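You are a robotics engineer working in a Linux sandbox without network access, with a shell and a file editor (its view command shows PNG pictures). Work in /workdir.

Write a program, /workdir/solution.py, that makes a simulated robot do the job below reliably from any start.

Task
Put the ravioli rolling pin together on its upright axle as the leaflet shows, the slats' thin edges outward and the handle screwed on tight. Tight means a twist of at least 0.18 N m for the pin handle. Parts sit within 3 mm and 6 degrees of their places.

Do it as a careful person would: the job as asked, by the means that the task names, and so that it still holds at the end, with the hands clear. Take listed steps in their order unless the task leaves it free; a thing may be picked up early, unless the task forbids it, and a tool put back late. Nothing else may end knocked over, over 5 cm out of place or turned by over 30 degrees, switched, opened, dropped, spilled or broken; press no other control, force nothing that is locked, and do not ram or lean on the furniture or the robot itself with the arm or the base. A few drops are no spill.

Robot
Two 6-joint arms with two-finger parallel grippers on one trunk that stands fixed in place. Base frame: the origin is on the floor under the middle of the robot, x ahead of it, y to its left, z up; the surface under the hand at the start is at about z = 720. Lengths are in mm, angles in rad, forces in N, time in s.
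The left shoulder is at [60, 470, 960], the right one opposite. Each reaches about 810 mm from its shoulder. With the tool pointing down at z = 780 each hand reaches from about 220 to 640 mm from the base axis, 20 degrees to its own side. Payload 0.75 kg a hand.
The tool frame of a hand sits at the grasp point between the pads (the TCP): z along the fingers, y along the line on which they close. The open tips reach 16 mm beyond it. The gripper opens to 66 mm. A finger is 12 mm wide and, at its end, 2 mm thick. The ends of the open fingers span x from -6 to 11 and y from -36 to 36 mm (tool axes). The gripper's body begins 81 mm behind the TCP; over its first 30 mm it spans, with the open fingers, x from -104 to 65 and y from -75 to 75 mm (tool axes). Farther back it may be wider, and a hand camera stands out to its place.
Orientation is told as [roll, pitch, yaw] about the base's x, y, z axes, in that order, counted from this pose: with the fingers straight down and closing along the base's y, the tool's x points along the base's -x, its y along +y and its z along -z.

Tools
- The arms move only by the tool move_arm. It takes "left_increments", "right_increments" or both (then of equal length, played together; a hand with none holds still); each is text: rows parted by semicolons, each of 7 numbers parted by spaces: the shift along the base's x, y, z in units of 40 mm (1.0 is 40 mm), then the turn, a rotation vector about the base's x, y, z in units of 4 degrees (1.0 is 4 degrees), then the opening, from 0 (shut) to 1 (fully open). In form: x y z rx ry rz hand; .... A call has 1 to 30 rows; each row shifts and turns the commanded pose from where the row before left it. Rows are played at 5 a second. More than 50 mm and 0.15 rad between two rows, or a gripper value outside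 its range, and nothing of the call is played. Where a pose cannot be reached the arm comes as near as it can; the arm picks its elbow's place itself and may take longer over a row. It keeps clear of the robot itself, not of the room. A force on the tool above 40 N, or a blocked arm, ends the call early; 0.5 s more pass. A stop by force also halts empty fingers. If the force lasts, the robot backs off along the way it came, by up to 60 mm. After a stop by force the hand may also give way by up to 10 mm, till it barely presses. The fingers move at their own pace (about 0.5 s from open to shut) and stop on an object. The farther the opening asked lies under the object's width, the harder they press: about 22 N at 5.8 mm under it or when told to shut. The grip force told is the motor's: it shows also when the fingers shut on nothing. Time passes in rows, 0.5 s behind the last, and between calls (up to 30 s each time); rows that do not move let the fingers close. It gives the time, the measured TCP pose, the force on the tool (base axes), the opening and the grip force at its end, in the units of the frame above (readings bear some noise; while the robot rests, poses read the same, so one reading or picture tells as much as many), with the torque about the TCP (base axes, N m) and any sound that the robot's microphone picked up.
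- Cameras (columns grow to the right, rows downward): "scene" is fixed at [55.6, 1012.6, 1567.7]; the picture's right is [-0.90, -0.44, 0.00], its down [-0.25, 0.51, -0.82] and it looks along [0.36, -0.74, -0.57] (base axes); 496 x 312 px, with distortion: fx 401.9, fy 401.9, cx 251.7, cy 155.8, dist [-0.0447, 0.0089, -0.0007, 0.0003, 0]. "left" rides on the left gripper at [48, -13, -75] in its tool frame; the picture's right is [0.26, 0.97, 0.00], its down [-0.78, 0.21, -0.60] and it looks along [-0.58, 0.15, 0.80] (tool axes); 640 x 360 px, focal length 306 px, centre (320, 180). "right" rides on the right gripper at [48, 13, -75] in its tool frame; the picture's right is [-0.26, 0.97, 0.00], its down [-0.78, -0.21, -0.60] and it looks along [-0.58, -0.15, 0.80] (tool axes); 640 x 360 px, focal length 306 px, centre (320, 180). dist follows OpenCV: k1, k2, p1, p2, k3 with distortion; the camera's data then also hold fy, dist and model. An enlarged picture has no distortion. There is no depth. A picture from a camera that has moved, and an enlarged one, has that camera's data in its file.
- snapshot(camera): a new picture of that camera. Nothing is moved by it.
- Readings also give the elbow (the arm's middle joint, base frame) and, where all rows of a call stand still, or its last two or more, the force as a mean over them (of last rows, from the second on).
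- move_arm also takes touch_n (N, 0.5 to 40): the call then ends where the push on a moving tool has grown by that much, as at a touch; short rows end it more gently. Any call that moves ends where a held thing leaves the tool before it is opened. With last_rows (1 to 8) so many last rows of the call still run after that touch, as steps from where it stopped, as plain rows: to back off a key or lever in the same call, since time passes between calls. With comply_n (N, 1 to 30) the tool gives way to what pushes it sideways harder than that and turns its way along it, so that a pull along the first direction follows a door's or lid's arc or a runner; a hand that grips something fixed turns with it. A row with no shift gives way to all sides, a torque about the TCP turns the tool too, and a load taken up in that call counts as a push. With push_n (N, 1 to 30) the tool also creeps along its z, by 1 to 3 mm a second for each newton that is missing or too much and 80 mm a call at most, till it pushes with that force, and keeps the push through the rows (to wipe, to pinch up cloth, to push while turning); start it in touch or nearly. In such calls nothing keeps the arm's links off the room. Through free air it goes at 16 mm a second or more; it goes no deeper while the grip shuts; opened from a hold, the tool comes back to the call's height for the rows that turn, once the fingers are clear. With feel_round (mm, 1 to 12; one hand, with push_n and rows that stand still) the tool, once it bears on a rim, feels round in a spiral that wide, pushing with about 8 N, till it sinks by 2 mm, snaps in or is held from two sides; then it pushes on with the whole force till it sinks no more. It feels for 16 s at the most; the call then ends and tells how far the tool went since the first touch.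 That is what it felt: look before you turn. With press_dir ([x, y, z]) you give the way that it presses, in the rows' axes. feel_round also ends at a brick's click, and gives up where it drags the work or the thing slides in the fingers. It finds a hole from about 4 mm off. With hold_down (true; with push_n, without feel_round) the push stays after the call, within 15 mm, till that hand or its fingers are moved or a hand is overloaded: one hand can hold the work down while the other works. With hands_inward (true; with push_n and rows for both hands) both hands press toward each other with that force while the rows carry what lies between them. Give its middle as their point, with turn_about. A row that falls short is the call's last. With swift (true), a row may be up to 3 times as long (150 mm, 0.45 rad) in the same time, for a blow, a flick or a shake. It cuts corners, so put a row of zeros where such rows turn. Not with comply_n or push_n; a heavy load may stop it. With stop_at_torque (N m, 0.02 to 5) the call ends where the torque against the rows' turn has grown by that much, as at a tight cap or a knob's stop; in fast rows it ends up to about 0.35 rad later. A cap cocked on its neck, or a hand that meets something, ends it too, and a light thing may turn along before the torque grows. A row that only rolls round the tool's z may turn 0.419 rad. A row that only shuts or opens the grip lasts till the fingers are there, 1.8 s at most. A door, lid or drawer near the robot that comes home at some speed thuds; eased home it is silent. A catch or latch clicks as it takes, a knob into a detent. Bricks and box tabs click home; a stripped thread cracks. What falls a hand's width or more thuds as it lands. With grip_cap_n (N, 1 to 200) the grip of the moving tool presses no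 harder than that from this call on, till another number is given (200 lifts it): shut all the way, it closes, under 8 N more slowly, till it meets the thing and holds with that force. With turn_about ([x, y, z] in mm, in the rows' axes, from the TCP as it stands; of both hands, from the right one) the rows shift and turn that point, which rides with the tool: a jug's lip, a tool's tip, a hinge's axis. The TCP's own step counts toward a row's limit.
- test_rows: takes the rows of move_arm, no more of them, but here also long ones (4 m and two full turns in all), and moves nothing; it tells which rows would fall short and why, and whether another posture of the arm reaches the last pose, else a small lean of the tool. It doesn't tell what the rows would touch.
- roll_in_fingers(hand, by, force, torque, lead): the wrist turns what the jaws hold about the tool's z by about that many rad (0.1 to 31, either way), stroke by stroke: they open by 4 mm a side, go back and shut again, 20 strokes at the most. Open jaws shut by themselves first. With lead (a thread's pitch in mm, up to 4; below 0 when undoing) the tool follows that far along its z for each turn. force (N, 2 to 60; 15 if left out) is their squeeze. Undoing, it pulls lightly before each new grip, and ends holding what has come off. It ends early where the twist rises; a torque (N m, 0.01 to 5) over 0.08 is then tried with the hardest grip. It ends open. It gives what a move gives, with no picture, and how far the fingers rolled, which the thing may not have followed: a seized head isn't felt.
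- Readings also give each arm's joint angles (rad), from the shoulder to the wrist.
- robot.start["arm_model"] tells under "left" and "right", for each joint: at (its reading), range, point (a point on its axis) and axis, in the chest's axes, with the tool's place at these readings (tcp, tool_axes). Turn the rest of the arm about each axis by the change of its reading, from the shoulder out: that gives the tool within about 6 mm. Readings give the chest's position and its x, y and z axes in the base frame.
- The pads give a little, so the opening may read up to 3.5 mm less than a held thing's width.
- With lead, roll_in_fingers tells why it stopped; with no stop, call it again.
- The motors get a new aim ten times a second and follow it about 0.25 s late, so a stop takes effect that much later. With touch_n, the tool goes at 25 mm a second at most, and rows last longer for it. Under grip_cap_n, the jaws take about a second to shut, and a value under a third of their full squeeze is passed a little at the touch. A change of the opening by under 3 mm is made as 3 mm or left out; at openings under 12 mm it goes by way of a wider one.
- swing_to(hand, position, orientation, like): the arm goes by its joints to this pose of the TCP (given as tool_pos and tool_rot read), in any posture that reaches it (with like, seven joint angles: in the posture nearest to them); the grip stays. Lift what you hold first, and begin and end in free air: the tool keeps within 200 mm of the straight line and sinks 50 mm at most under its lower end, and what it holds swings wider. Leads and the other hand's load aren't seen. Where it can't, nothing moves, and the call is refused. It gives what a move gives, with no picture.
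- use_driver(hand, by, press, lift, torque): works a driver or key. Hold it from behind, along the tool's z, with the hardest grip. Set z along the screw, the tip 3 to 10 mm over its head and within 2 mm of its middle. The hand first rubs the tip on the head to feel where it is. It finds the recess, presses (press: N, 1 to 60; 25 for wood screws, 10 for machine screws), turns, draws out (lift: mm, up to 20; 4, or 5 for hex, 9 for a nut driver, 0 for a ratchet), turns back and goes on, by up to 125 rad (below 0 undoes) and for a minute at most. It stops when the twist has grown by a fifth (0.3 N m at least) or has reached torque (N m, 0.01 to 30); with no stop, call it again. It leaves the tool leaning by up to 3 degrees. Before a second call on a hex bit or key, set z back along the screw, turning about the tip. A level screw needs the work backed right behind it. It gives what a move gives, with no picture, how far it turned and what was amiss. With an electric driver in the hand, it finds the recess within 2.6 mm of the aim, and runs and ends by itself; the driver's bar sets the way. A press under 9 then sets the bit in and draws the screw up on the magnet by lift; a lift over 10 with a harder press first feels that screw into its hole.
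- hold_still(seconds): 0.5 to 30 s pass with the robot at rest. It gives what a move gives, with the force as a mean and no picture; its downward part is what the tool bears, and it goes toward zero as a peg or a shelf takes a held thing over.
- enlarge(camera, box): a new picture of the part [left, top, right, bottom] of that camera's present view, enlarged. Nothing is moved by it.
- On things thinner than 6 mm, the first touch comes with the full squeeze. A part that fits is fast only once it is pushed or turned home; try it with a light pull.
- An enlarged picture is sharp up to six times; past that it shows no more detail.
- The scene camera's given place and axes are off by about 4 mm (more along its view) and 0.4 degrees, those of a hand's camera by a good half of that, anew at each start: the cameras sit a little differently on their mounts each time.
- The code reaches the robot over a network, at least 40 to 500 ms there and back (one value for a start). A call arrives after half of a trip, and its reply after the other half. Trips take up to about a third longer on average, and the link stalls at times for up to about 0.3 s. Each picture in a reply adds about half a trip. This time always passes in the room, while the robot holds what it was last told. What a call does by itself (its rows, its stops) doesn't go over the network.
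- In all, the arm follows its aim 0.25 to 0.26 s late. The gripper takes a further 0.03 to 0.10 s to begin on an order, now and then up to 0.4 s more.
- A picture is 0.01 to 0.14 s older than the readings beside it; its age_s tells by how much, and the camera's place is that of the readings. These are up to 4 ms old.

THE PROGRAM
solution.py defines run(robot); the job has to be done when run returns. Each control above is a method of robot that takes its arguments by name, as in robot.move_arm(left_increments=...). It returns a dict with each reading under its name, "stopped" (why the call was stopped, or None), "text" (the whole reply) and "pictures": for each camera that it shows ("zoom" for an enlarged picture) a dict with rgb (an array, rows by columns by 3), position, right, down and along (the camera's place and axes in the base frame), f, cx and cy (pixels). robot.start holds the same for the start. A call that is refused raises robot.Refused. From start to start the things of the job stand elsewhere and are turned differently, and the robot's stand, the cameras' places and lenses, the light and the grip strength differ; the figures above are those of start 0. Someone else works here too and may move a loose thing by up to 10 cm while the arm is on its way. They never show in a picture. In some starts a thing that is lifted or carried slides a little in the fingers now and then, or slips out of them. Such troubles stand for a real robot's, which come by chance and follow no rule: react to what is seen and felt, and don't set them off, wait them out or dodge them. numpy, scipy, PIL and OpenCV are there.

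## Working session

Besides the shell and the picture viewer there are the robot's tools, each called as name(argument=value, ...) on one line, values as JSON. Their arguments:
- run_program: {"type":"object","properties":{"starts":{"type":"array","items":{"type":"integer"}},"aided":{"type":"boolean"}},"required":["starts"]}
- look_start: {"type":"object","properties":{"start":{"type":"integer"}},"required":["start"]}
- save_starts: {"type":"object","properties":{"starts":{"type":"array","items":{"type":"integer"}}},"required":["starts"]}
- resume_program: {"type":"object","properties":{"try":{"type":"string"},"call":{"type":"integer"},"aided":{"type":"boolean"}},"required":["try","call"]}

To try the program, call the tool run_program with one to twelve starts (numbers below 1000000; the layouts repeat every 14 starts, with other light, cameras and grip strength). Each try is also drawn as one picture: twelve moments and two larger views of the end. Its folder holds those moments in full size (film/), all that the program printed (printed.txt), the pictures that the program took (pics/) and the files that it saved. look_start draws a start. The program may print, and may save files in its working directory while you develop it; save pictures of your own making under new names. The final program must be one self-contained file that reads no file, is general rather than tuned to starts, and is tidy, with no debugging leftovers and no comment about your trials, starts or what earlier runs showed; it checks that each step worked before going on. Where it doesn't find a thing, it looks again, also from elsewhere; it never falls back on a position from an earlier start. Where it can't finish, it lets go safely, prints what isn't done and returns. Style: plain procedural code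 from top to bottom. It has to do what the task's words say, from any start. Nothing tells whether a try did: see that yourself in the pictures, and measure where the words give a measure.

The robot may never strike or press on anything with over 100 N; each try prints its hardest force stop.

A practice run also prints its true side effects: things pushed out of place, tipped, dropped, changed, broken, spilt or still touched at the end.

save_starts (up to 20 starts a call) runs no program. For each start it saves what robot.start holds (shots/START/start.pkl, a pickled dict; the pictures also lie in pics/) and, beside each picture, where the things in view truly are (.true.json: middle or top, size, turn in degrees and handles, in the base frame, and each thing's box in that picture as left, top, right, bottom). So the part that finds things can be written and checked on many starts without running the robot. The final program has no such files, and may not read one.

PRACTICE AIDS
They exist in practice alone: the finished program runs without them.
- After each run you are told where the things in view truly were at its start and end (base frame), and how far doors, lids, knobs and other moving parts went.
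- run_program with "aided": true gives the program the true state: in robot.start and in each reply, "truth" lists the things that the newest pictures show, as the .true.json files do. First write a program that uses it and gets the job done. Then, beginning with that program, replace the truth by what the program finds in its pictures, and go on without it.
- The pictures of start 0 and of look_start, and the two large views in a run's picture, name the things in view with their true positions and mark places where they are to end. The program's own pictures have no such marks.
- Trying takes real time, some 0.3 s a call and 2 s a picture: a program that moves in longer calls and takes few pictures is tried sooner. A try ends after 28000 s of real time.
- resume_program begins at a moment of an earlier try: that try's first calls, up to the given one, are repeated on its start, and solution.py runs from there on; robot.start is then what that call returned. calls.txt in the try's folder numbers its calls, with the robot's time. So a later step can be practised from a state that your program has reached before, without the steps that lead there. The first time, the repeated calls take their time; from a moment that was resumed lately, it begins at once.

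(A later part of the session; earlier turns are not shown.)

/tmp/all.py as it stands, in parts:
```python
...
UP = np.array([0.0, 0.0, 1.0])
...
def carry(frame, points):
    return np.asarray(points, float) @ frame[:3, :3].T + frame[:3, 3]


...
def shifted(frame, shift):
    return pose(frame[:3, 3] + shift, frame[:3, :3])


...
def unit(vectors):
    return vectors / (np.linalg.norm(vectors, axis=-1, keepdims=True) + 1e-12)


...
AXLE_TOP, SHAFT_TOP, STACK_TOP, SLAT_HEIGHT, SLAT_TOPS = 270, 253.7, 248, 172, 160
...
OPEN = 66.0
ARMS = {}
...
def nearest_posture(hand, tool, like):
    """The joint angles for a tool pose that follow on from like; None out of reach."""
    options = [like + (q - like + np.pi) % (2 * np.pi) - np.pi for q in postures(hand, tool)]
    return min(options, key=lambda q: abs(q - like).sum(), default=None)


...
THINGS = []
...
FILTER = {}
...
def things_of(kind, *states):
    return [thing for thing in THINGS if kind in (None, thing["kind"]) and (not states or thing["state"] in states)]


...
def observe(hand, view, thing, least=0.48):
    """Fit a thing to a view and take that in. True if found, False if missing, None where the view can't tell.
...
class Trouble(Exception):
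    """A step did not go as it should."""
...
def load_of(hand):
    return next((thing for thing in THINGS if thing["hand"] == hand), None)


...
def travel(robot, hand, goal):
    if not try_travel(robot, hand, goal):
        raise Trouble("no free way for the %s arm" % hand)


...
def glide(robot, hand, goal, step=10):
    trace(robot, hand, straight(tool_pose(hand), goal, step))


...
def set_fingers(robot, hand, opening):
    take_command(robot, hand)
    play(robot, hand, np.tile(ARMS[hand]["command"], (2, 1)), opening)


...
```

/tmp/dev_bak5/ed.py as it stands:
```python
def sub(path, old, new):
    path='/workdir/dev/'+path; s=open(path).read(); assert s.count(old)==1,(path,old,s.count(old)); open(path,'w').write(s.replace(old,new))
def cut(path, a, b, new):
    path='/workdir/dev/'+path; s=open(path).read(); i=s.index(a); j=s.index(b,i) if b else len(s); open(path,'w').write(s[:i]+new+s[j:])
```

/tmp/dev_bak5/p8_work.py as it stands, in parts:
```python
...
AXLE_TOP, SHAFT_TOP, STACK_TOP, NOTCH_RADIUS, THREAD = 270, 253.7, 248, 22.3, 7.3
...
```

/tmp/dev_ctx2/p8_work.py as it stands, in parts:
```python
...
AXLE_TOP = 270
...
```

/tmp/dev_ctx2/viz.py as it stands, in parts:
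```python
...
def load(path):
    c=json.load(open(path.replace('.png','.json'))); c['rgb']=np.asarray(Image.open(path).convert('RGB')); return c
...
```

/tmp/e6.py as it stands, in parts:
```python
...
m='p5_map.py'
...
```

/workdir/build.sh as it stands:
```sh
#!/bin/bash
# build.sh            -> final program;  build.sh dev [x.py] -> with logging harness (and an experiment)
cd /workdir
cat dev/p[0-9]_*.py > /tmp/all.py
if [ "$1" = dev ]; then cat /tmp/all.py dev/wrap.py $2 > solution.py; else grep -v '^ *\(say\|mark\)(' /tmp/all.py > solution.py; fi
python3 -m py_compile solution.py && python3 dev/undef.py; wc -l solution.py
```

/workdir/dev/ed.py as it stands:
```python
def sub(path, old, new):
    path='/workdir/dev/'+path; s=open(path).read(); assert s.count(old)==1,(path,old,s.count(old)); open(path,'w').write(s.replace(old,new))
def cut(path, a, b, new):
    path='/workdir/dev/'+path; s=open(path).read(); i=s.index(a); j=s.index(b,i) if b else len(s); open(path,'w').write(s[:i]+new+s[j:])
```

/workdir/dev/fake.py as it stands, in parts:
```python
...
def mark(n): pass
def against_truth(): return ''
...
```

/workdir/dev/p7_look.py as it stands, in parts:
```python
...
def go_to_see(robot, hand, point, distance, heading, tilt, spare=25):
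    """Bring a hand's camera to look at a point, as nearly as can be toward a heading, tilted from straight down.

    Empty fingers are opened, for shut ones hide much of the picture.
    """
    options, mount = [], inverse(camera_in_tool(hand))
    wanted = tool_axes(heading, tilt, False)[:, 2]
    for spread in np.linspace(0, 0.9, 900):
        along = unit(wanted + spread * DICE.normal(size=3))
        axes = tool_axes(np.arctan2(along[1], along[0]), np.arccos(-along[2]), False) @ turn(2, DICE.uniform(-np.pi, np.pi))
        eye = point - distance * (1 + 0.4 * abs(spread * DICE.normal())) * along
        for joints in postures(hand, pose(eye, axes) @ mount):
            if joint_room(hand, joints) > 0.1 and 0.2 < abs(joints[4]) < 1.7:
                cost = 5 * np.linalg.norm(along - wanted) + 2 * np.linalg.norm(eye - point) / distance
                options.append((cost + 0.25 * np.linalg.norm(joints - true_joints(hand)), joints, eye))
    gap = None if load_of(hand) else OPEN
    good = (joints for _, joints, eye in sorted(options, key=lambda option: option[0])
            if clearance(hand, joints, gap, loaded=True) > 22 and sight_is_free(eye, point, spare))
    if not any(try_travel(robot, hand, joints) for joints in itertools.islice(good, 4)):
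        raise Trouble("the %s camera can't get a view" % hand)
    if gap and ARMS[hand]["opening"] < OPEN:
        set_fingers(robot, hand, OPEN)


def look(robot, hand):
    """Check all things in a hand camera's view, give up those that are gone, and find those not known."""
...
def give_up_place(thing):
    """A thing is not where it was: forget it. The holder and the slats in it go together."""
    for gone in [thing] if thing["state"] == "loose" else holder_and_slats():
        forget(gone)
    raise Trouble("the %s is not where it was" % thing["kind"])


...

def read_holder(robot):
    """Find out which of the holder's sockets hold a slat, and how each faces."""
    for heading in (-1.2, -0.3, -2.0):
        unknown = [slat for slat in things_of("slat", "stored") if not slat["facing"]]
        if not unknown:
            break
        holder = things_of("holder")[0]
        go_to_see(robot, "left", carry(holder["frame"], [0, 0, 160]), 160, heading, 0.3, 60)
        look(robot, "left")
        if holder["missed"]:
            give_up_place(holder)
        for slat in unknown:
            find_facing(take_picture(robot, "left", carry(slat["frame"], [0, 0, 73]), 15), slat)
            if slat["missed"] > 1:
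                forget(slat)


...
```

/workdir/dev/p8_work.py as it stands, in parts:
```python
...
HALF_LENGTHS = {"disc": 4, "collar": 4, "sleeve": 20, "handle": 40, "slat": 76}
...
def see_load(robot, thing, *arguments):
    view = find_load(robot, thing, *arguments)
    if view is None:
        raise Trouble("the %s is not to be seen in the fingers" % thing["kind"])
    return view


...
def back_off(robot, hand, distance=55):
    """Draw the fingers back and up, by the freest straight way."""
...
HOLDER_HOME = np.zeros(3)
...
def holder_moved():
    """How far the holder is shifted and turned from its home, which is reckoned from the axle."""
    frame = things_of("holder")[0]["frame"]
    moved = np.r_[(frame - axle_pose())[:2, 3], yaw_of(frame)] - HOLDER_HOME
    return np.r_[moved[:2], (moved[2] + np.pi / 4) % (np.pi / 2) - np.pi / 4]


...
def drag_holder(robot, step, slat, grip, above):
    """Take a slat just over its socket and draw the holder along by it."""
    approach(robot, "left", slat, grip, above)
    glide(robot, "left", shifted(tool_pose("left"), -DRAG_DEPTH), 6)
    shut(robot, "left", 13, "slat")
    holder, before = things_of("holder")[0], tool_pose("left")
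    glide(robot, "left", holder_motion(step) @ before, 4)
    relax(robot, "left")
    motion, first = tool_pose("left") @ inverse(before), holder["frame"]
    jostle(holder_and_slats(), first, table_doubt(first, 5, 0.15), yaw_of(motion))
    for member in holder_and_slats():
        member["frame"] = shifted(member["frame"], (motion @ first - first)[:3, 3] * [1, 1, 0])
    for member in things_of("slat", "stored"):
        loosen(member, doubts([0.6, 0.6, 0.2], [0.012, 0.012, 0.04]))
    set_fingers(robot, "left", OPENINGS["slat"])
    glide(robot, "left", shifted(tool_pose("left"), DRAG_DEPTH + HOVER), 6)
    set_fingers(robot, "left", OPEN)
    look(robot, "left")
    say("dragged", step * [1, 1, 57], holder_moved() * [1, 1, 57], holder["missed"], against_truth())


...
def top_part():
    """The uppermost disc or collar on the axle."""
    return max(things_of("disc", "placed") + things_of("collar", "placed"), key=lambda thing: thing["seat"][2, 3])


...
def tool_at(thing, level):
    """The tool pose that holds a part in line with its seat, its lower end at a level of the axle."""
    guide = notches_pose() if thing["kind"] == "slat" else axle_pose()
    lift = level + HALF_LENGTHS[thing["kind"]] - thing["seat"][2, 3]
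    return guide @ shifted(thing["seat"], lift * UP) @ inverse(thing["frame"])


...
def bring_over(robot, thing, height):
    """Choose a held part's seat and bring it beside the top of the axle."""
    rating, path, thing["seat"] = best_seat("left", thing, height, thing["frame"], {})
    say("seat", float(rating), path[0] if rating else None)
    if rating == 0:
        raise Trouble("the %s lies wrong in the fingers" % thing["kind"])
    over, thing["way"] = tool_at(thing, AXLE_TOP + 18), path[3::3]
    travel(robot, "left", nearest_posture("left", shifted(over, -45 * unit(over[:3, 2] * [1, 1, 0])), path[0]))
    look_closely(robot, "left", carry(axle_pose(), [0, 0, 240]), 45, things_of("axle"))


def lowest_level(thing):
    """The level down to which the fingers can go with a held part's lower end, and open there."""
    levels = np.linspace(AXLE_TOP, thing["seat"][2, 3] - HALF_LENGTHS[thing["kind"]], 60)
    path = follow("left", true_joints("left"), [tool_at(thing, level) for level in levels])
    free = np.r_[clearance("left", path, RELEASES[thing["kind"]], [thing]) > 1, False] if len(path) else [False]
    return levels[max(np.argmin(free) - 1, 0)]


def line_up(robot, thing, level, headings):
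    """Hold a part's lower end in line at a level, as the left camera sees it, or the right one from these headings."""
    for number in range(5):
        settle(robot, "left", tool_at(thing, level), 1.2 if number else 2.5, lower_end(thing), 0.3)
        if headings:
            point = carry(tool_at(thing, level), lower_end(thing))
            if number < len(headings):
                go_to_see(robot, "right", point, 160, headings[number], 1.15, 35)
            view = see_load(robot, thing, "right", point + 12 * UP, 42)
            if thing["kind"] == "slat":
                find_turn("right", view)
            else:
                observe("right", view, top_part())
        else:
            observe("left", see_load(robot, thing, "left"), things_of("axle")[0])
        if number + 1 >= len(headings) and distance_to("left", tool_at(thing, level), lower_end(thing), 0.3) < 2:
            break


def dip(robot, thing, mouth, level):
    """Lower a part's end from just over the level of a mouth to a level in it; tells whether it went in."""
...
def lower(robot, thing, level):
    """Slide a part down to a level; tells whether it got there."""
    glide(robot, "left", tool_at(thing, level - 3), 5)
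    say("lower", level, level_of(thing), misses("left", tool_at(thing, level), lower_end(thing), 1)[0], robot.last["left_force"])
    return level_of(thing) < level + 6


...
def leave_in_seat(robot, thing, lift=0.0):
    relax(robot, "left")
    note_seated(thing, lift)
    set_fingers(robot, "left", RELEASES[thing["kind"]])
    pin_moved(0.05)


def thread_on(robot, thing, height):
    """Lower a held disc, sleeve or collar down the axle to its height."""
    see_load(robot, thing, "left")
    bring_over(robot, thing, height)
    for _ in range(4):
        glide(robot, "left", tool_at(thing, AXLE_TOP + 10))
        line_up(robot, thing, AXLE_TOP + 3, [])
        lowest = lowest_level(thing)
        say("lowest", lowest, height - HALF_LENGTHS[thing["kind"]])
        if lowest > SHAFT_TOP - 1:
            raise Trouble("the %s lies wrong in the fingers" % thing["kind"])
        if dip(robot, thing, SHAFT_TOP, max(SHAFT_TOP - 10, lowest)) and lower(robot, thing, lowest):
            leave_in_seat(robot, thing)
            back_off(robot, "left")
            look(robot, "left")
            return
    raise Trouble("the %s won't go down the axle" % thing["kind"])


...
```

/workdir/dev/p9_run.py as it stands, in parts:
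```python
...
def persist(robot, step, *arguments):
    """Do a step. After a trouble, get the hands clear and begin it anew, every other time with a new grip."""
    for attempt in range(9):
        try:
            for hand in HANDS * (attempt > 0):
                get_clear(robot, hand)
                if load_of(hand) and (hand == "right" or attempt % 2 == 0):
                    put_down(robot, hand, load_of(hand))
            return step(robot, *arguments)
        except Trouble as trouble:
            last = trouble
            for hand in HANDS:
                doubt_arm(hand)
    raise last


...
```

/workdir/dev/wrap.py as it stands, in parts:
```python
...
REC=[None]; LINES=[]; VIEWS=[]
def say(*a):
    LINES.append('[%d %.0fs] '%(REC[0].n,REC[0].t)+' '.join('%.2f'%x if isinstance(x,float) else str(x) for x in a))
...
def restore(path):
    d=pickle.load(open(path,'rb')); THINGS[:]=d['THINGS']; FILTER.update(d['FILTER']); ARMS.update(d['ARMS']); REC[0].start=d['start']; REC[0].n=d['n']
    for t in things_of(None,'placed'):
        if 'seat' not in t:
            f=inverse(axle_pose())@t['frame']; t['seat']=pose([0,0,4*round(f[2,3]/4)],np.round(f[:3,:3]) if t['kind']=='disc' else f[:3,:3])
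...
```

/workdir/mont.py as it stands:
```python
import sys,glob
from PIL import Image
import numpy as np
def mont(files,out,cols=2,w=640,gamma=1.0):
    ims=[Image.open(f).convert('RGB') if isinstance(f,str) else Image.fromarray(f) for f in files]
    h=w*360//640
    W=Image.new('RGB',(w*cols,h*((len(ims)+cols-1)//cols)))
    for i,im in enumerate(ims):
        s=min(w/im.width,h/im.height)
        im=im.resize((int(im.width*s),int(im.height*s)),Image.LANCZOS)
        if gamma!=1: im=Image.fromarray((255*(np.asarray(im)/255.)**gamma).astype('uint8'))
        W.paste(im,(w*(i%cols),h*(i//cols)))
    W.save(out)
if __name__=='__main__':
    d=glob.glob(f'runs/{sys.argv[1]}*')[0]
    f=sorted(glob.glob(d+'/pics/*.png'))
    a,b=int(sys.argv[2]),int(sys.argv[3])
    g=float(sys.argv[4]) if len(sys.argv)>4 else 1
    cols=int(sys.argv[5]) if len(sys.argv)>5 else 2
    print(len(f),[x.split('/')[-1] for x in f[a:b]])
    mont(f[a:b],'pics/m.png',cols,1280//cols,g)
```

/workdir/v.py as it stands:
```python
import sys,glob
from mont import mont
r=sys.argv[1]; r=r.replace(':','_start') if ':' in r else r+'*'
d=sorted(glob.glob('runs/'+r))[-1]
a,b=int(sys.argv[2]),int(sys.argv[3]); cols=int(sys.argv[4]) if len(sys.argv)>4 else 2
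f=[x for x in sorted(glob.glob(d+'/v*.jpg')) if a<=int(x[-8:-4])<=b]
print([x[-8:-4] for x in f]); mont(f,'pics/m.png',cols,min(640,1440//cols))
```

```bash
cd /workdir && sed -n '/^\[4[2-9][0-9] /,/^\[87[0-9] /p' runs/029_start37/say.txt | grep -v 'settle\|  obs\|  notch\|pass \|dip \|lowest\|\] dis\[' | cut -c1-260 | head -90; echo; sed -n '1,/surveyed/p' runs/029_start35/say.txt | cut -c1-250 | head -60
```

```text
[420 626s] facing [ 94. 154.  53. 329.  51. 466.  44. -14.]
[421 626s] facing [ 94. 156.  38. 320.  31.  -7.  20. 476.]
[421 626s] room 0.00 0.60 [ 0.3  0.5 21.6]
[437 654s] gap slat 9.50 33.40
[443 669s] direct slat 2.84 [506.9 206.1 803.8]
[459 692s] gap slat 12.40 32.50
[460 696s] burden 5.04
[460 696s] seat 1.89 [0.5 0.6 0.8 1.1 1.2 1.9]
[511 776s] pressed -0.31 [1.4, -0.2, 3.6]
[514 779s] MARK part8
[526 798s] gap stud 6.50 33.30
[531 808s] gap stud 6.50 32.90
[536 816s] notches 0 [-1 -1  3 -1]
[536 816s] room 0.00 0.60 [ 4.5 -2.  17.2]
[557 849s] gap slat 9.50 33.30
[563 863s] direct slat 1.89 [488.8 147.5 803.4]
[580 888s] gap slat 12.40 33.40
[581 892s] burden 3.23
[581 892s] seat 1.89 [0.6 0.6 0.7 0.7 1.2 2.3]
[618 955s] pressed 2.16 [1.0, -0.2, 3.9]
[621 958s] MARK part9
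[640 990s] gap stud 6.50 33.30
[646 1002s] gap stud 6.50 32.90
[651 1009s] notches 0 [-1  3  2 -1]
[651 1009s] room 0.00 0.60 [-1.8  5.5 11. ]
[671 1040s] gap slat 9.50 33.60
[677 1053s] direct slat 1.11 [542.8 127.  803.5]
[685 1066s] TROUBLE the left arm can't reach
[685 1066s] room 0.00 0.60 [-35.1  23.9 -11.5]
[703 1092s] gap slat 9.50 34.10
[709 1105s] direct slat 2.16 [502.  151.4 803.5]
[717 1118s] TROUBLE the left arm can't reach
[720 1123s] room 0.50 0.60 [26.3 -9.1  6.6]
[720 1123s] direct slat 2.64 [515.1 141.3 803.4]
[739 1150s] gap slat 12.40 33.60
[740 1154s] burden 6.18
[740 1154s] seat 1.90 [0.5 0.6 0.8 0.9 1.1 2.1]
[786 1230s] pressed 2.37 [2.1, -2.1, 5.2]
[789 1233s] MARK part10
[809 1265s] gap stud 6.50 33.00
[818 1280s] gap stud 6.50 33.00
[823 1288s] notches 0 [ 3  3  3 -1]
[823 1288s] room 0.52 0.60 [ -5.1  12.1 -14.9]
[823 1288s] direct slat 0.65 [535.9 195.  803.1]
[848 1325s] gap slat 12.20 32.80
[849 1329s] burden 9.25
[855 1341s] TROUBLE the slat jams in the holder
[855 1341s] direct slat 0.00 [537.9 196.9 802.6]
[871 1363s] gap slat 12.20 33.50

[26 37s] [] sle[-14,11,0] dis[-7,7,0] sle[-12,11,0] dis[-5,6,0] sle[-13,11,0] dis[-3,7,0] sla[-11,10,0] sla[-10,12,0] sla[-10,11,0] sla[-10,11,0] col[-9,7,0] han[-9,9,0] axl[-7,10,0]
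[29 40s]   obs r axle fixed True share 0.62 129 [ 0.1 -0.1  0.3] [-0.   0.  -0.4]
[35 46s]   obs l axle fixed False share 0.45 321 [-1.6  0.9  2.4] [-0.1 -0.2  1.1]
[35 46s] TROUBLE the cameras don't agree on the axle
[61 82s] [] sle[-15,12,0] dis[-8,7,0] sle[-12,11,0] dis[-5,7,0] sle[-14,11,0] dis[-4,8,0] sla[-11,11,0] sla[-11,12,0] sla[-11,11,0] sla[-10,12,0] col[-10,7,0] han[-10,9,0] axl[-8,11,0]
[64 84s]   obs r axle fixed True share 0.62 113 [-0.1 -0.5  0.3] [ 0.1 -0.2  0.9]
[70 91s]   obs l axle fixed True share 0.61 342 [-0.3  0.   0.8] [-0.  -0.   0.3]
[70 91s] home 0.41 sle[-15,12,0] dis[-9,8,0] sle[-13,11,0] dis[-6,8,0] sle[-14,11,0] dis[-5,8,0] sla[-12,11,0] sla[-11,12,0] sla[-12,11,0] sla[-11,12,0] col[-11,8,0] han[-11,9,0] axl[-8,11,0] hol[-11,12,0]
[70 91s] MARK surveyed
```

```bash
cd /workdir && sed -n '/^\[42[1-9] /,/^\[46[0-9] /p' runs/029_start37/say.txt | cut -c1-330 | head -50; sed -n '/^\[67[0-9] /,/^\[72[0-9] /p' runs/029_start37/say.txt | cut -c1-330 | head -70; python3 v.py 029:37 421 720 4
```

```text
[421 626s] facing [ 94. 156.  38. 320.  31.  -7.  20. 476.]
[421 626s]   obs l slat stored True share 0.94 340 [ 0.1  1.3 -0. ] [ 0.6 -0.5 -0. ]
[421 626s] room 0.00 0.60 [ 0.3  0.5 21.6]
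[429 642s]   settle 36.43 -> 0.29 in 2
[430 642s]   obs l slat stored True share 0.87 372 [ 0.  -0.4 -0.4] [ 0.2 -0.   0.1]
[432 646s]   settle 14.47 -> 1.78 in 2
[433 646s]   obs l slat stored True share 0.87 490 [-0.1 -0.1  0.1] [0.  0.1 0. ]
[434 648s]   settle 3.40 -> 0.77 in 1
[437 654s] gap slat 9.50 33.40
[443 669s]   obs l slat stored False share 0.40 217 [-4.2 -3.3  4.1] [  0.4   0.3 -12.1]
[443 669s] dragged [ 0.3  0.5 21.6] [ 3.1  3.3 22.1] 0 dis[-3,3,0] sle[-2,3,0] dis[-3,2,0] sle[-2,3,1] sle[-3,3,1] dis[-3,2,1] sla[-6,0,0] sla[-1,14,0] sla[8,-8,0] sla[16,7,0] col[-4,3,0] han[-3,3,-1] hol[5,5,0] axl[-3,2,0]
[443 669s] direct slat 2.84 [506.9 206.1 803.8]
[451 682s]   settle 34.78 -> 1.56 in 1
[452 682s]   obs l slat stored True share 0.79 270 [ 0.2  0.8 -0.5] [ 0.1 -0.1 -1.1]
[453 684s]   settle 13.36 -> 0.74 in 1
[454 684s]   obs l slat stored True share 0.81 266 [0.3 0.3 0.2] [ 0.  -0.1  0.3]
[457 690s]   settle 1.73 -> 0.57 in 3
[459 692s] gap slat 12.40 32.50
[460 696s] burden 5.04
[671 1040s] gap slat 9.50 33.60
[677 1053s] dragged [-1.8  5.5 11. ] [ 3.1 -4.4 13.2] 0 dis[-2,2,0] sle[-2,3,1] dis[-3,3,0] sle[-2,3,1] dis[-2,3,0] sle[-3,4,1] dis[-2,3,0] sla[-2,3,0] sla[-2,3,-1] sla[-3,3,0] sla[-1,2,0] col[-4,3,0] han[-3,3,-1] axl[-3,2,0] hol[-3,2,0]
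[677 1053s] direct slat 1.11 [542.8 127.  803.5]
[685 1066s] TROUBLE the left arm can't reach
[685 1066s] room 0.00 0.60 [-35.1  23.9 -11.5]
[694 1079s]   settle 35.60 -> 1.77 in 1
[695 1079s]   obs l slat stored True share 0.78 372 [0.2 0.5 1. ] [-0.   0.1 -3. ]
[697 1083s]   settle 14.13 -> 1.19 in 2
[698 1083s]   obs l slat stored True share 0.79 501 [-0.5 -0.3 -0. ] [ 0.1 -0.   0.5]
[700 1086s]   settle 2.05 -> 0.79 in 2
[703 1092s] gap slat 9.50 34.10
[709 1105s] dragged [-35.1  23.9 -11.5] [-28.2  22.5  -0.3] 0 dis[-2,2,0] sle[-3,3,1] dis[-3,3,0] sle[-2,2,1] dis[-3,3,0] sle[-2,4,1] dis[-3,3,0] sla[-2,2,0] sla[-2,6,-1] sla[-3,3,0] sla[-15,13,0] col[-4,3,0] han[-3,3,-1] hol[-5,17,0] axl[-3,2,0]
[709 1105s] direct slat 2.16 [502.  151.4 803.5]
[717 1118s] TROUBLE the left arm can't reach
[720 1123s] room 0.50 0.60 [26.3 -9.1  6.6]
['0421', '0426', '0430', '0433', '0443', '0449', '0452', '0454', '0463', '0467', '0472', '0478', '0480', '0489', '0498', '0503', '0514', '0520', '0523', '0536', '0543', '0547', '0551', '0563', '0569', '0572', '0574', '0584', '0587', '0594', '0599', '0621', '0632', '0635', '0651', '0658', '0662', '0664', '0677', '0684', '0692', '0695', '0698', '0709', '0716']
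```

```bash
cd /workdir && python3 - <<'E'
import cv2,numpy as np
ims=[cv2.imread('runs/029_start37/v%04d.jpg'%n) for n in (443,449,677,684,709,716)]
cv2.imwrite('pics/m.png',np.vstack([np.hstack(ims[i:i+2]) for i in (0,2,4)]))
E
python3 - <<'E'
import pickle
log=pickle.load(open('/workdir/runs/029_start37/log.pkl','rb'))
for n,name,k,r in log:
    if 677<=n<=686 or 709<=n<=719: print(n,name,r['left_joint angles'],r['left_tool_pos'])
E
```

```text
Traceback (most recent call last):
  File "<stdin>", line 4, in <module>
KeyError: 'left_joint angles'
```

View /workdir/pics/m.png

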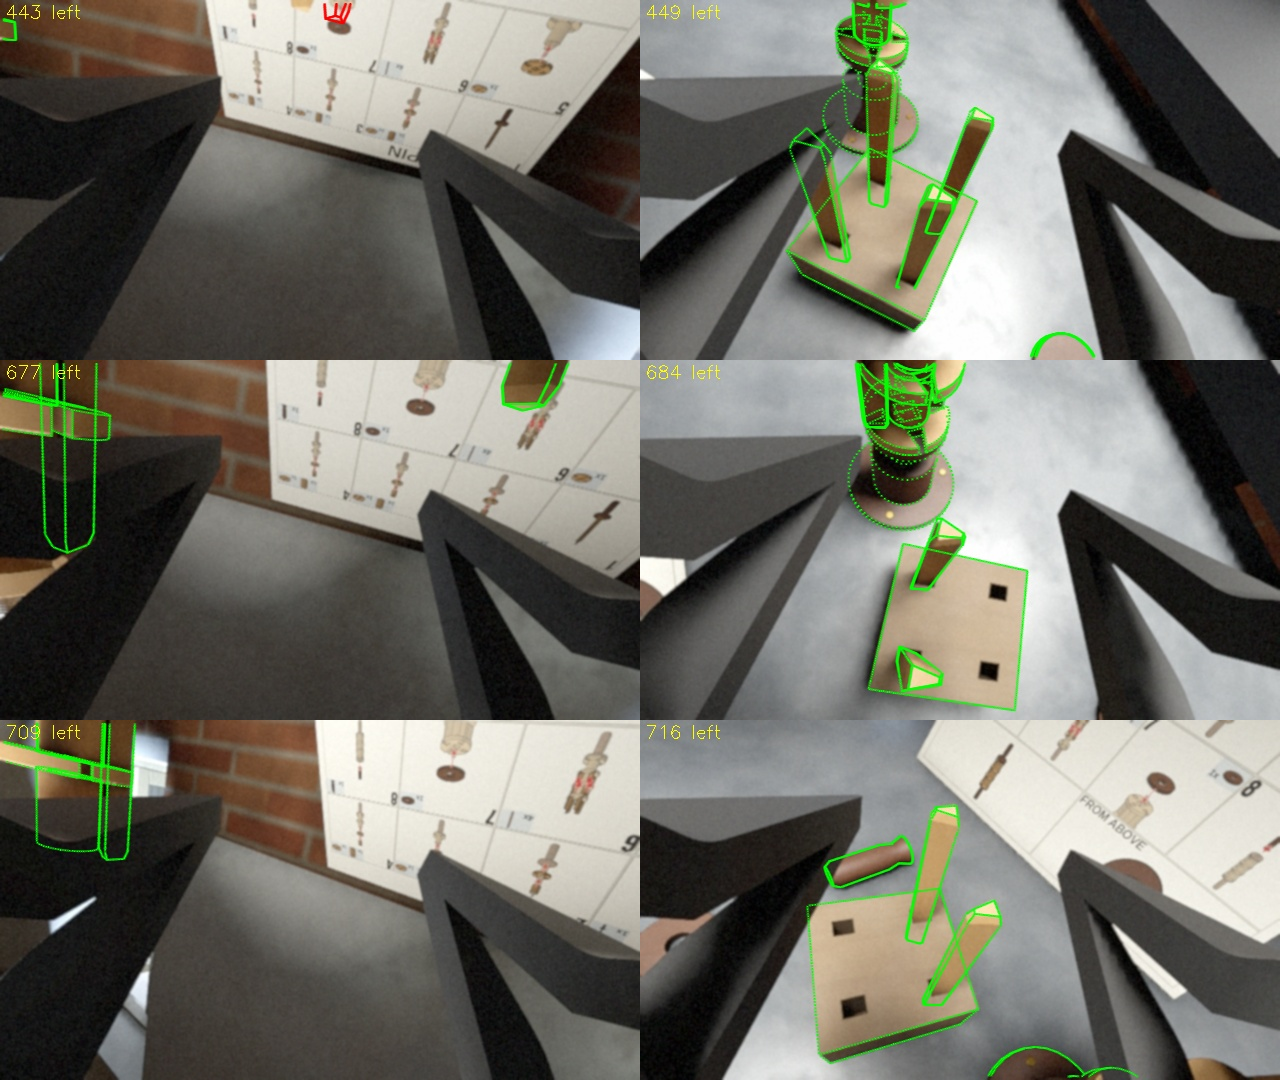

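```bash
cd /workdir && cat > /tmp/e4.py <<'E'
exec(open('/workdir/dev/ed.py').read())
sub('p7_look.py','''def read_holder(robot):
''','''def look_at_holder(robot, heading):
    holder = things_of("holder")[0]
    go_to_see(robot, "left", carry(holder["frame"], [0, 0, SLAT_TOPS]), 160, heading, 0.3, 60)
    look(robot, "left")
    if holder["missed"]:
        give_up_place(holder)


def read_holder(robot):
''')
sub('p7_look.py','''        holder = things_of("holder")[0]
        go_to_see(robot, "left", carry(holder["frame"], [0, 0, 160]), 160, heading, 0.3, 60)
        look(robot, "left")
        if holder["missed"]:
            give_up_place(holder)
        for slat in unknown:''','''        look_at_holder(robot, heading)
        for slat in unknown:''')
sub('p8_work.py','''        set_fingers(robot, hand, OPEN)
        look(robot, hand)
        raise Trouble("the slat jams in the holder")''','''        look_at_holder(robot, -1.2)
        raise Trouble("the slat jams in the holder")''')
sub('p8_work.py','''    set_fingers(robot, "left", OPEN)
    look(robot, "left")
    say("dragged"''','''    look_at_holder(robot, -1.2)
    say("dragged"''')
sub('p8_work.py','''    travel(robot, "left", nearest_posture("left", shifted(over, -45 * unit(over[:3, 2] * [1, 1, 0])), path[0]))
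''','''    beside = nearest_posture("left", shifted(over, -45 * unit(over[:3, 2] * [1, 1, 0])), path[0])
    travel(robot, "left", path[0] if beside is None else beside)
''')
sub('p8_work.py','''                observe("right", view, top_part())
''','''                observe("right", view, top_part() if thing["kind"] == "handle" else things_of("axle")[0])
''')
sub('p8_work.py','''            view = see_load(robot, thing, "right", point + 12 * UP, 42)
''','''            view = see_load(robot, thing, "right", point + min(12, HALF_LENGTHS[thing["kind"]] - 15) * UP, 42)
''')
sub('p8_work.py','''    """Lower a held disc, sleeve or collar down the axle to its height."""''','''    """Lower a held disc, sleeve or collar down the axle to its height. Where it keeps catching, the right camera helps."""''')
sub('p8_work.py','''    for _ in range(4):
        glide(robot, "left", tool_at(thing, AXLE_TOP + 10))
        line_up(robot, thing, AXLE_TOP + 3, [])''','''    for headings in ([], [], [0.1, 1.4], [1.4, 0.1]):
        glide(robot, "left", tool_at(thing, AXLE_TOP + 10))
        line_up(robot, thing, AXLE_TOP + 3, headings)''')
sub('p9_run.py','''        except Trouble as trouble:
            last = trouble
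''','''        except (Trouble, robot.Refused, np.linalg.LinAlgError) as trouble:
            last = Trouble(trouble)
''')
E
python3 /tmp/e4.py && cat > dev/x30.py <<'E'
def dev_run(robot):
    restore('/workdir/runs/029_start33/state_part6.pkl')
    d=pickle.load(open('/workdir/runs/029_start33/v0394.pkl','rb')); THINGS[:]=d['THINGS']; FILTER.update(d['FILTER']); ARMS.update(d['ARMS']); REC[0].n=394
    thing=load_of('left')
    for headings in ([0.1,1.4],[1.4,0.1]):
        glide(robot,"left",tool_at(thing,AXLE_TOP+10)); line_up(robot,thing,AXLE_TOP+3,headings)
        lowest=lowest_level(thing); say('lowest',lowest,against_truth())
        if dip(robot,thing,SHAFT_TOP,max(SHAFT_TOP-10,lowest)) and lower(robot,thing,lowest):
            leave_in_seat(robot,thing); back_off(robot,'left'); look(robot,'left'); break
    mark('disc')
    persist(robot,fit_part,0.)
E
./build.sh dev dev/x30.py; sed -n '392,397p' runs/029_start33/calls.txt | cut -c1-150
```

```text
unused ['finger_shape', 'sys']
2343 solution.py
392 524.9 s move_arm
393 526.5 s move_arm
394 526.6 s enlarge
395 528.1 s move_arm
396 529.6 s move_arm
397 531.0 s move_arm
```

```bash
cd /workdir && python3 - <<'E'
exec(open('/workdir/dev/ed.py').read())
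sub('p9_run.py',"last = Trouble(trouble)","last = trouble")
sub('p9_run.py',"    raise last\n","    raise Trouble(last)\n")
E
./build.sh dev dev/x30.py
```

```text
unused ['finger_shape', 'sys']
2343 solution.py
```

resume_program(try="029_start33", call=394, aided=true)

```text
start 33: the program ran to its end; ended at 671 s after 106 calls; force stops 0; side effects: none; picture: runs/030_start33/film.png
truly, at the start (base frame, mm): notched disc middle [309.0, -32.0, 724.0], turned 175.0 degrees; spacer sleeve middle [315.0, 126.0, 740.0], turned 166.0 degrees; notched disc middle [421.0, -16.0, 724.0], turned -26.0 degrees; spacer sleeve middle [631.0, 328.0, 740.0], turned 124.0 degrees; notched disc middle [460.0, -269.0, 724.0], turned -140.0 degrees; spacer sleeve middle [607.0, 415.0, 740.0], turned 1.0 degrees; notched disc middle [451.0, -119.0, 724.0], turned 105.0 degrees; long slat middle [465.0, 189.0, 804.0], turned 170.0 degrees; long slat middle [520.0, 180.0, 804.0], turned 170.0 degrees; long slat middle [455.0, 134.0, 804.0], turned 170.0 degrees; long slat middle [511.0, 124.0, 804.0], turned 170.0 degrees; end collar middle [506.0, 339.0, 724.0], turned 118.0 degrees; pin handle middle [627.0, 148.0, 734.0], turned -40.0 degrees; pin axle middle [535.0, 20.0, 859.0], turned -90.0 degrees; slat holder middle [488.0, 157.0, 747.0], turned -100.0 degrees
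truly, at the end (base frame, mm): notched disc middle [535.0, 20.0, 820.0], turned -90.0 degrees; spacer sleeve middle [535.0, 20.0, 844.0], turned -81.0 degrees; notched disc middle [535.0, 20.0, 868.0], turned -90.0 degrees; spacer sleeve middle [535.0, 20.0, 940.0], turned 31.0 degrees; notched disc middle [535.0, 20.0, 964.0], turned 179.0 degrees; spacer sleeve middle [535.0, 20.0, 892.0], turned 46.0 degrees; notched disc middle [535.0, 20.0, 916.0], turned 179.0 degrees; long slat middle [465.0, 189.0, 804.0], turned 170.0 degrees; long slat middle [512.0, 20.0, 892.0], turned 179.0 degrees; long slat middle [455.0, 134.0, 804.0], turned 170.0 degrees; long slat middle [511.0, 124.0, 804.0], turned 170.0 degrees; end collar middle [506.0, 339.0, 724.0], turned 118.0 degrees; pin handle middle [627.0, 148.0, 734.0], turned -40.0 degrees; pin axle middle [535.0, 20.0, 859.0], turned -90.0 degrees; slat holder middle [488.0, 157.0, 747.0], turned -100.0 degrees; leaflet middle [812.0, 229.0, 853.0], turned -90.0 degrees
[500 671s] dis[5,6,0] sle[6,6,1] dis[5,6,0] sle[5,6,1] dis[5,6,0] sle[6,6,1] dis[5,6,0] sla[2,6,0] sla[6,6,0] sla[4,6,0] sla[3,8,0] col[1,7,0] han[4,8,0] axl[5,6,0] hol[2,6,0]
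[500 671s] MARK part8
[500 671s] cpu 9.57
```

```bash
cd /workdir && head -40 runs/030_start33/say.txt | cut -c1-220; grep dragged runs/030_start33/say.txt; python3 v.py 030:33 395 425 3; python3 - <<'E'
import pickle
log=pickle.load(open('/workdir/runs/030_start33/log.pkl','rb'))
for n,name,k,r in log[:30]:
    T=r.get('truth') or []; ds=sorted([t for t in T if t['name']=='notched disc'],key=lambda t:-t['centre'][2])
    print(n,name,[(t['centre'],t['yaw'],t['tilt']) for t in ds[:1]])
E
```

```text
[395 528s]   settle 1.67 -> 1.67 in 0
[399 533s]   obs r disc held True share 0.67 140 [-14.5  -8.5  -2.3] [-0.8  0.3 -2.1]
[399 533s]   obs r axle fixed True share 0.67 95 [-1.8 -0.4 -1.6] [-0.2 -0.2 -1.1]
[403 539s]   settle 1.37 -> 1.07 in 4
[408 546s]   obs r disc held True share 0.77 164 [8.  7.5 8.7] [-0.8 -0.9  0.9]
[408 546s]   obs r axle fixed True share 0.63 100 [ 1.  -0.3 -0.2] [-0.1  0.   0.2]
[409 548s]   settle 2.51 -> 0.59 in 1
[410 548s]   obs r disc held True share 0.81 170 [ 0.9  0.2 -0.8] [ 0.1 -0.1 -0. ]
[410 548s]   obs r axle fixed True share 0.74 95 [ 0.1 -0.  -0.1] [0.  0.1 0.1]
[410 548s] lowest 240.00 dis[5,6,0] sle[5,6,1] dis[5,6,0] sle[6,6,1] dis[6,7,0] sle[5,6,1] dis[6,6,1] sla[3,6,0] sla[3,6,0] sla[4,6,0] sla[3,7,0] col[1,7,0] han[4,8,0] axl[5,7,1] hol[3,6,0]
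[421 564s]   settle 4.91 -> 0.72 in 11
[422 566s] dip 253.70 243.70 252.61 [ 0.2  0.4 -8.9 -0.2  0.2  0.1] [-0.1, -0.7, 2.4]
[425 570s]   settle 2.56 -> 1.35 in 2
[427 572s]   obs r disc held True share 0.86 176 [ 1.4  0.4 -0.2] [-0.1  0.3  0.1]
[427 572s]   obs r axle fixed True share 0.66 92 [-0.   0.1 -0.1] [0.1 0.3 0.1]
[429 575s]   settle 1.83 -> 1.15 in 2
[434 581s]   obs r disc held True share 0.78 80 [1.3 0.7 1.9] [-0.1 -0.1  0.1]
[434 581s]   obs r axle fixed True share 0.72 114 [-0.5  1.4 -0.1] [-0.1 -0.   0.1]
[434 581s] lowest 240.00 dis[5,6,0] sle[4,6,1] dis[5,6,0] sle[5,7,1] dis[6,7,1] sle[4,6,1] dis[5,6,0] sla[3,6,0] sla[3,6,0] sla[4,6,0] sla[4,7,0] col[1,7,0] han[4,8,0] axl[5,7,1] hol[3,6,0]
[440 590s]   settle 6.29 -> 0.34 in 6
[441 593s] dip 253.70 243.70 244.15 [ 0.9 -0.6 -0.5 -0.5 -0.2  0.1] [0.2, 0.2, -0.1]
[442 594s] lower 240.00 239.60 [-1.7  1.3  0.4  0.1  0.1 -0.2] [14.0, -11.1, 1.4]
[446 599s] MARK disc
[454 609s] facing [ 86. 157.  25. 474.  20.   1.  20. 320.]
[454 609s]   obs l slat stored True share 0.86 211 [-0.7 -0.1 -0.5] [ 0.3 -0.2  0. ]
[455 609s] facing [ 82. 158.  42. 462.  41. 338.  22.   8.]
[455 609s]   obs l slat stored True share 0.81 286 [-1.7  0.5 -1. ] [0.  0.1 0. ]
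[456 609s] facing [ 99. 156.  55. 331.  51. 474.  45. -12.]
[456 609s]   obs l slat stored True share 0.99 301 [-1.8 -0.1 -0.6] [-0.2 -0.2 -0. ]
[457 609s] facing [ 96. 156.  31. -11.  29. 481.  25. 310.]
[457 609s]   obs l slat stored True share 0.96 228 [-0.6 -0.8  0.2] [-0.2 -0.7 -0. ]
[457 609s] room 0.00 0.00 [  49.  -136.5    8.8]
[457 609s] direct slat 2.84 [524.  186.9 804.2]
[464 620s]   settle 33.78 -> 1.87 in 2
[465 620s]   obs l slat stored True share 0.64 267 [ 0.4  0.4 -0.2] [-0.1  0.2 -0. ]
[466 622s]   settle 15.31 -> 1.04 in 1
[467 622s]   obs l slat stored True share 0.69 265 [-0.4  0.3  0. ] [-0.   0.2  0.1]
[468 624s]   settle 1.15 -> 0.52 in 1
[470 626s] gap slat 12.20 30.80
[471 630s] burden 5.77
['0399', '0408', '0410']
395 move_arm [([532.0, 19.0, 1001.0], 179.0, 1)]
396 swing_to [([532.0, 19.0, 1001.0], 179.0, 1)]
397 swing_to [([532.0, 19.0, 1002.0], 179.0, 1)]
398 swing_to [([533.0, 19.0, 1002.0], 179.0, 1)]
399 enlarge [([533.0, 19.0, 1002.0], 179.0, 1)]
400 move_arm [([533.0, 18.0, 998.0], 179.0, 1)]
401 move_arm [([532.0, 18.0, 997.0], 178.0, 1)]
402 move_arm [([533.0, 19.0, 995.0], 178.0, 1)]
403 move_arm [([531.0, 18.0, 999.0], 179.0, 1)]
404 swing_to [([531.0, 18.0, 999.0], 179.0, 1)]
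405 swing_to [([531.0, 18.0, 1000.0], 179.0, 1)]
406 swing_to [([531.0, 18.0, 1000.0], 179.0, 1)]
407 swing_to [([531.0, 18.0, 1000.0], 179.0, 1)]
408 enlarge [([531.0, 18.0, 1000.0], 179.0, 1)]
409 move_arm [([533.0, 20.0, 997.0], 179.0, 0)]
410 enlarge [([533.0, 19.0, 997.0], 179.0, 0)]
411 move_arm [([534.0, 17.0, 982.0], 179.0, 1)]
412 move_arm [([532.0, 19.0, 979.0], 178.0, 0)]
413 move_arm [([535.0, 19.0, 981.0], 179.0, 1)]
414 move_arm [([534.0, 19.0, 982.0], 179.0, 1)]
415 move_arm [([532.0, 20.0, 979.0], 179.0, 1)]
416 move_arm [([532.0, 19.0, 980.0], 178.0, 0)]
417 move_arm [([532.0, 18.0, 982.0], 178.0, 0)]
418 move_arm [([534.0, 18.0, 983.0], 179.0, 1)]
419 move_arm [([533.0, 20.0, 976.0], 179.0, 1)]
420 move_arm [([533.0, 18.0, 981.0], 179.0, 0)]
421 move_arm [([533.0, 18.0, 981.0], 179.0, 0)]
422 move_arm [([533.0, 18.0, 977.0], 178.0, 1)]
423 move_arm [([533.0, 21.0, 1003.0], 179.0, 0)]
424 move_arm [([535.0, 18.0, 1004.0], 179.0, 1)]
```

View /workdir/pics/m.png

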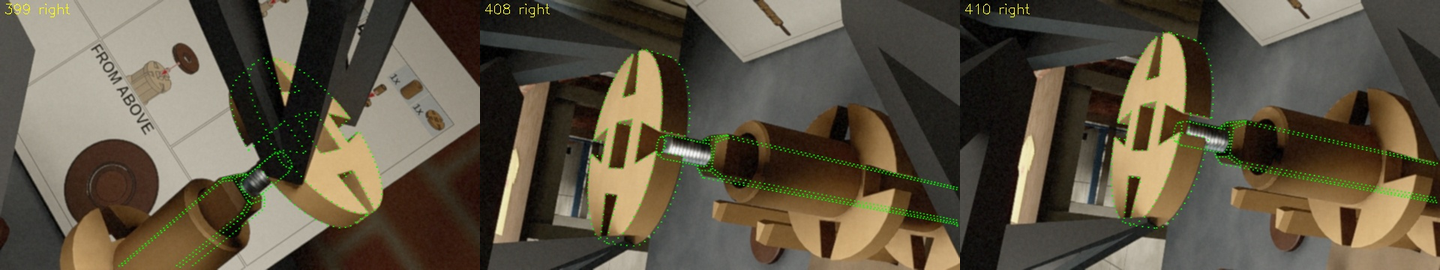

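```bash
cd /workdir && python3 - <<'E'
exec(open('/workdir/dev/ed.py').read())
sub('p8_work.py','''            else:
                observe("right", view, top_part() if thing["kind"] == "handle" else things_of("axle")[0])
''','''            elif thing["seat"][2, 3] > STACK_TOP:
                observe("right", view, top_part())
            else:
                for guide in things_of("sleeve", "placed") + things_of("axle"):
                    observe("right", view, guide)
''')
E
cat > dev/x31.py <<'E'
def dev_run(robot):
    restore('/workdir/runs/029_start33/state_surveyed.pkl'); HOLDER_HOME[:]+=holder_moved()
    d=pickle.load(open('/workdir/runs/029_start33/v0394.pkl','rb')); THINGS[:]=d['THINGS']; FILTER.update(d['FILTER']); ARMS.update(d['ARMS']); REC[0].n=394
    thing=load_of('left')
    for headings in ([0.1,1.4],[1.4,0.1]):
        glide(robot,"left",tool_at(thing,AXLE_TOP+10)); line_up(robot,thing,AXLE_TOP+3,headings)
        lowest=lowest_level(thing); say('lowest',lowest,against_truth())
        if dip(robot,thing,SHAFT_TOP,max(SHAFT_TOP-10,lowest)) and lower(robot,thing,lowest):
            leave_in_seat(robot,thing); back_off(robot,'left'); look(robot,'left'); break
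    mark('disc')
    persist(robot,fit_part,0.)
E
./build.sh dev dev/x31.py
```

```text
unused ['finger_shape', 'sys']
2346 solution.py
```

resume_program(try="029_start33", call=394, aided=true)

```text
start 33: the program ran to its end; ended at 674 s after 104 calls; force stops 0; side effects: none; picture: runs/031_start33/film.png
truly, at the start (base frame, mm): notched disc middle [309.0, -32.0, 724.0], turned 175.0 degrees; spacer sleeve middle [315.0, 126.0, 740.0], turned 166.0 degrees; notched disc middle [421.0, -16.0, 724.0], turned -26.0 degrees; spacer sleeve middle [631.0, 328.0, 740.0], turned 124.0 degrees; notched disc middle [460.0, -269.0, 724.0], turned -140.0 degrees; spacer sleeve middle [607.0, 415.0, 740.0], turned 1.0 degrees; notched disc middle [451.0, -119.0, 724.0], turned 105.0 degrees; long slat middle [465.0, 189.0, 804.0], turned 170.0 degrees; long slat middle [520.0, 180.0, 804.0], turned 170.0 degrees; long slat middle [455.0, 134.0, 804.0], turned 170.0 degrees; long slat middle [511.0, 124.0, 804.0], turned 170.0 degrees; end collar middle [506.0, 339.0, 724.0], turned 118.0 degrees; pin handle middle [627.0, 148.0, 734.0], turned -40.0 degrees; pin axle middle [535.0, 20.0, 859.0], turned -90.0 degrees; slat holder middle [488.0, 157.0, 747.0], turned -100.0 degrees
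truly, at the end (base frame, mm): notched disc middle [535.0, 20.0, 820.0], turned -91.0 degrees; spacer sleeve middle [536.0, 20.0, 844.0], turned -82.0 degrees; notched disc middle [535.0, 20.0, 868.0], turned -91.0 degrees; spacer sleeve middle [535.0, 19.0, 940.0], turned 30.0 degrees; notched disc middle [535.0, 20.0, 964.0], turned 178.0 degrees; spacer sleeve middle [536.0, 20.0, 892.0], turned 45.0 degrees; notched disc middle [535.0, 20.0, 916.0], turned 179.0 degrees; long slat middle [513.0, 20.0, 892.0], turned 179.0 degrees; long slat middle [492.0, 209.0, 804.0], turned 179.0 degrees; long slat middle [435.0, 154.0, 804.0], turned 180.0 degrees; long slat middle [491.0, 153.0, 804.0], turned 179.0 degrees; end collar middle [506.0, 339.0, 724.0], turned 118.0 degrees; pin handle middle [627.0, 148.0, 734.0], turned -40.0 degrees; pin axle middle [535.0, 20.0, 859.0], turned -91.0 degrees; slat holder middle [463.0, 182.0, 747.0], turned -91.0 degrees; leaflet middle [812.0, 229.0, 853.0], turned -90.0 degrees
[498 674s] dis[6,6,0] sle[5,6,1] dis[6,6,0] sle[6,7,1] dis[6,6,0] sle[5,6,1] dis[6,6,0] sla[5,6,0] sla[2,8,0] sla[3,5,0] sla[4,7,0] col[1,7,0] han[4,8,0] axl[5,6,0] hol[3,6,0]
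[498 674s] MARK part8
[498 674s] cpu 10.46
```

```bash
cd /workdir && head -22 runs/031_start33/say.txt | cut -c1-200; grep 'dragged\|dip\|TROUBLE' runs/031_start33/say.txt | cut -c1-300; grep -n 'def look_at_holder' -A8 dev/p7_look.py; python3 v.py 031:33 440 460 3
```

```text
[395 528s]   settle 1.65 -> 1.65 in 0
[399 533s]   obs r disc held True share 0.64 139 [-14.9  -8.6  -2.4] [-0.7  0.2 -2.3]
[399 533s]   obs r sleeve placed True share 0.59 155 [-0.4 -2.2 -3.3] [-0.7 -0.2  0.3]
[399 533s]   obs r axle fixed True share 0.72 101 [-0.2 -0.   0.9] [-0.1  0.  -1.1]
[400 535s]   settle 1.64 -> 0.96 in 1
[404 541s]   obs r disc held True share 0.78 164 [7.4 8.8 6.6] [-0.6 -0.7  1.2]
[404 541s]   obs r sleeve placed True share 0.71 173 [-0.1  1.5 -0.1] [0.3 0.4 0. ]
[404 541s]   obs r axle fixed True share 0.66 99 [0.1 0.  0.6] [-0.3  0.   0.1]
[405 542s]   settle 2.61 -> 0.72 in 1
[406 542s]   obs r disc held True share 0.76 175 [ 0.5  0.3 -0.1] [-0.   0.2  0. ]
[406 542s]   obs r sleeve placed True share 0.72 170 [-0.  -0.2  0.1] [ 0.1  0.1 -0. ]
[406 542s]   obs r axle fixed True share 0.66 94 [-0.   0.1  0.5] [-0.2  0.   0.1]
[406 542s] lowest 240.00 dis[5,6,0] sle[5,6,1] dis[5,6,0] sle[6,6,1] dis[6,6,1] sle[5,6,1] dis[6,6,0] sla[3,6,0] sla[3,6,0] sla[4,6,0] sla[3,7,0] col[1,7,0] han[4,8,0] axl[5,7,1] hol[3,6,0]
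[409 547s]   settle 5.01 -> 0.70 in 3
[410 549s] dip 253.70 243.70 242.29 [-0.  -0.7  1.4 -0.4 -0.2  0.4] [-4.2, 2.6, -2.0]
[411 551s] lower 240.00 240.37 [-0.6  0.2 -0.4  0.1  0.1  0. ] [14.2, -10.1, 2.0]
[415 555s] MARK disc
[422 564s] facing [ 86. 157.  20.   2.  19. 471.  17. 325.]
[422 564s]   obs l slat stored True share 0.86 211 [-0.5 -0.  -0.5] [ 0.2 -0.1  0. ]
[423 564s] facing [ 77. 157.  41. 462.  38. 339.  20.  12.]
[423 564s]   obs l slat stored True share 0.77 281 [-1.   0.3 -0.9] [-0.1  0.2 -0. ]
[424 564s] facing [ 99. 156.  47.  -9.  47. 326.  44. 471.]
[410 549s] dip 253.70 243.70 242.29 [-0.  -0.7  1.4 -0.4 -0.2  0.4] [-4.2, 2.6, -2.0]
[446 598s] dragged [-30.6  22.3   0. ] [-25.4  24.2   8.7] 0 dis[5,6,0] sle[5,7,2] dis[6,7,1] dis[5,6,1] sle[5,6,2] dis[6,6,1] sla[3,5,0] sla[3,7,0] sla[3,5,0] sla[4,6,0] col[1,7,0] han[4,8,0] hol[3,6,0] axl[5,7,1]
[488 656s] dip 248 239 238.24 [ 0.1 -1.2  0.6 -0.1 -0.8  0. ] [-9.2, 4.5, -3.0]
80:def look_at_holder(robot, heading):
81-    holder = things_of("holder")[0]
82-    go_to_see(robot, "left", carry(holder["frame"], [0, 0, SLAT_TOPS]), 160, heading, 0.3, 60)
83-    look(robot, "left")
84-    if holder["missed"]:
85-        give_up_place(holder)
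86-
87-
88-def read_holder(robot):
['0446', '0450', '0453', '0456']
```

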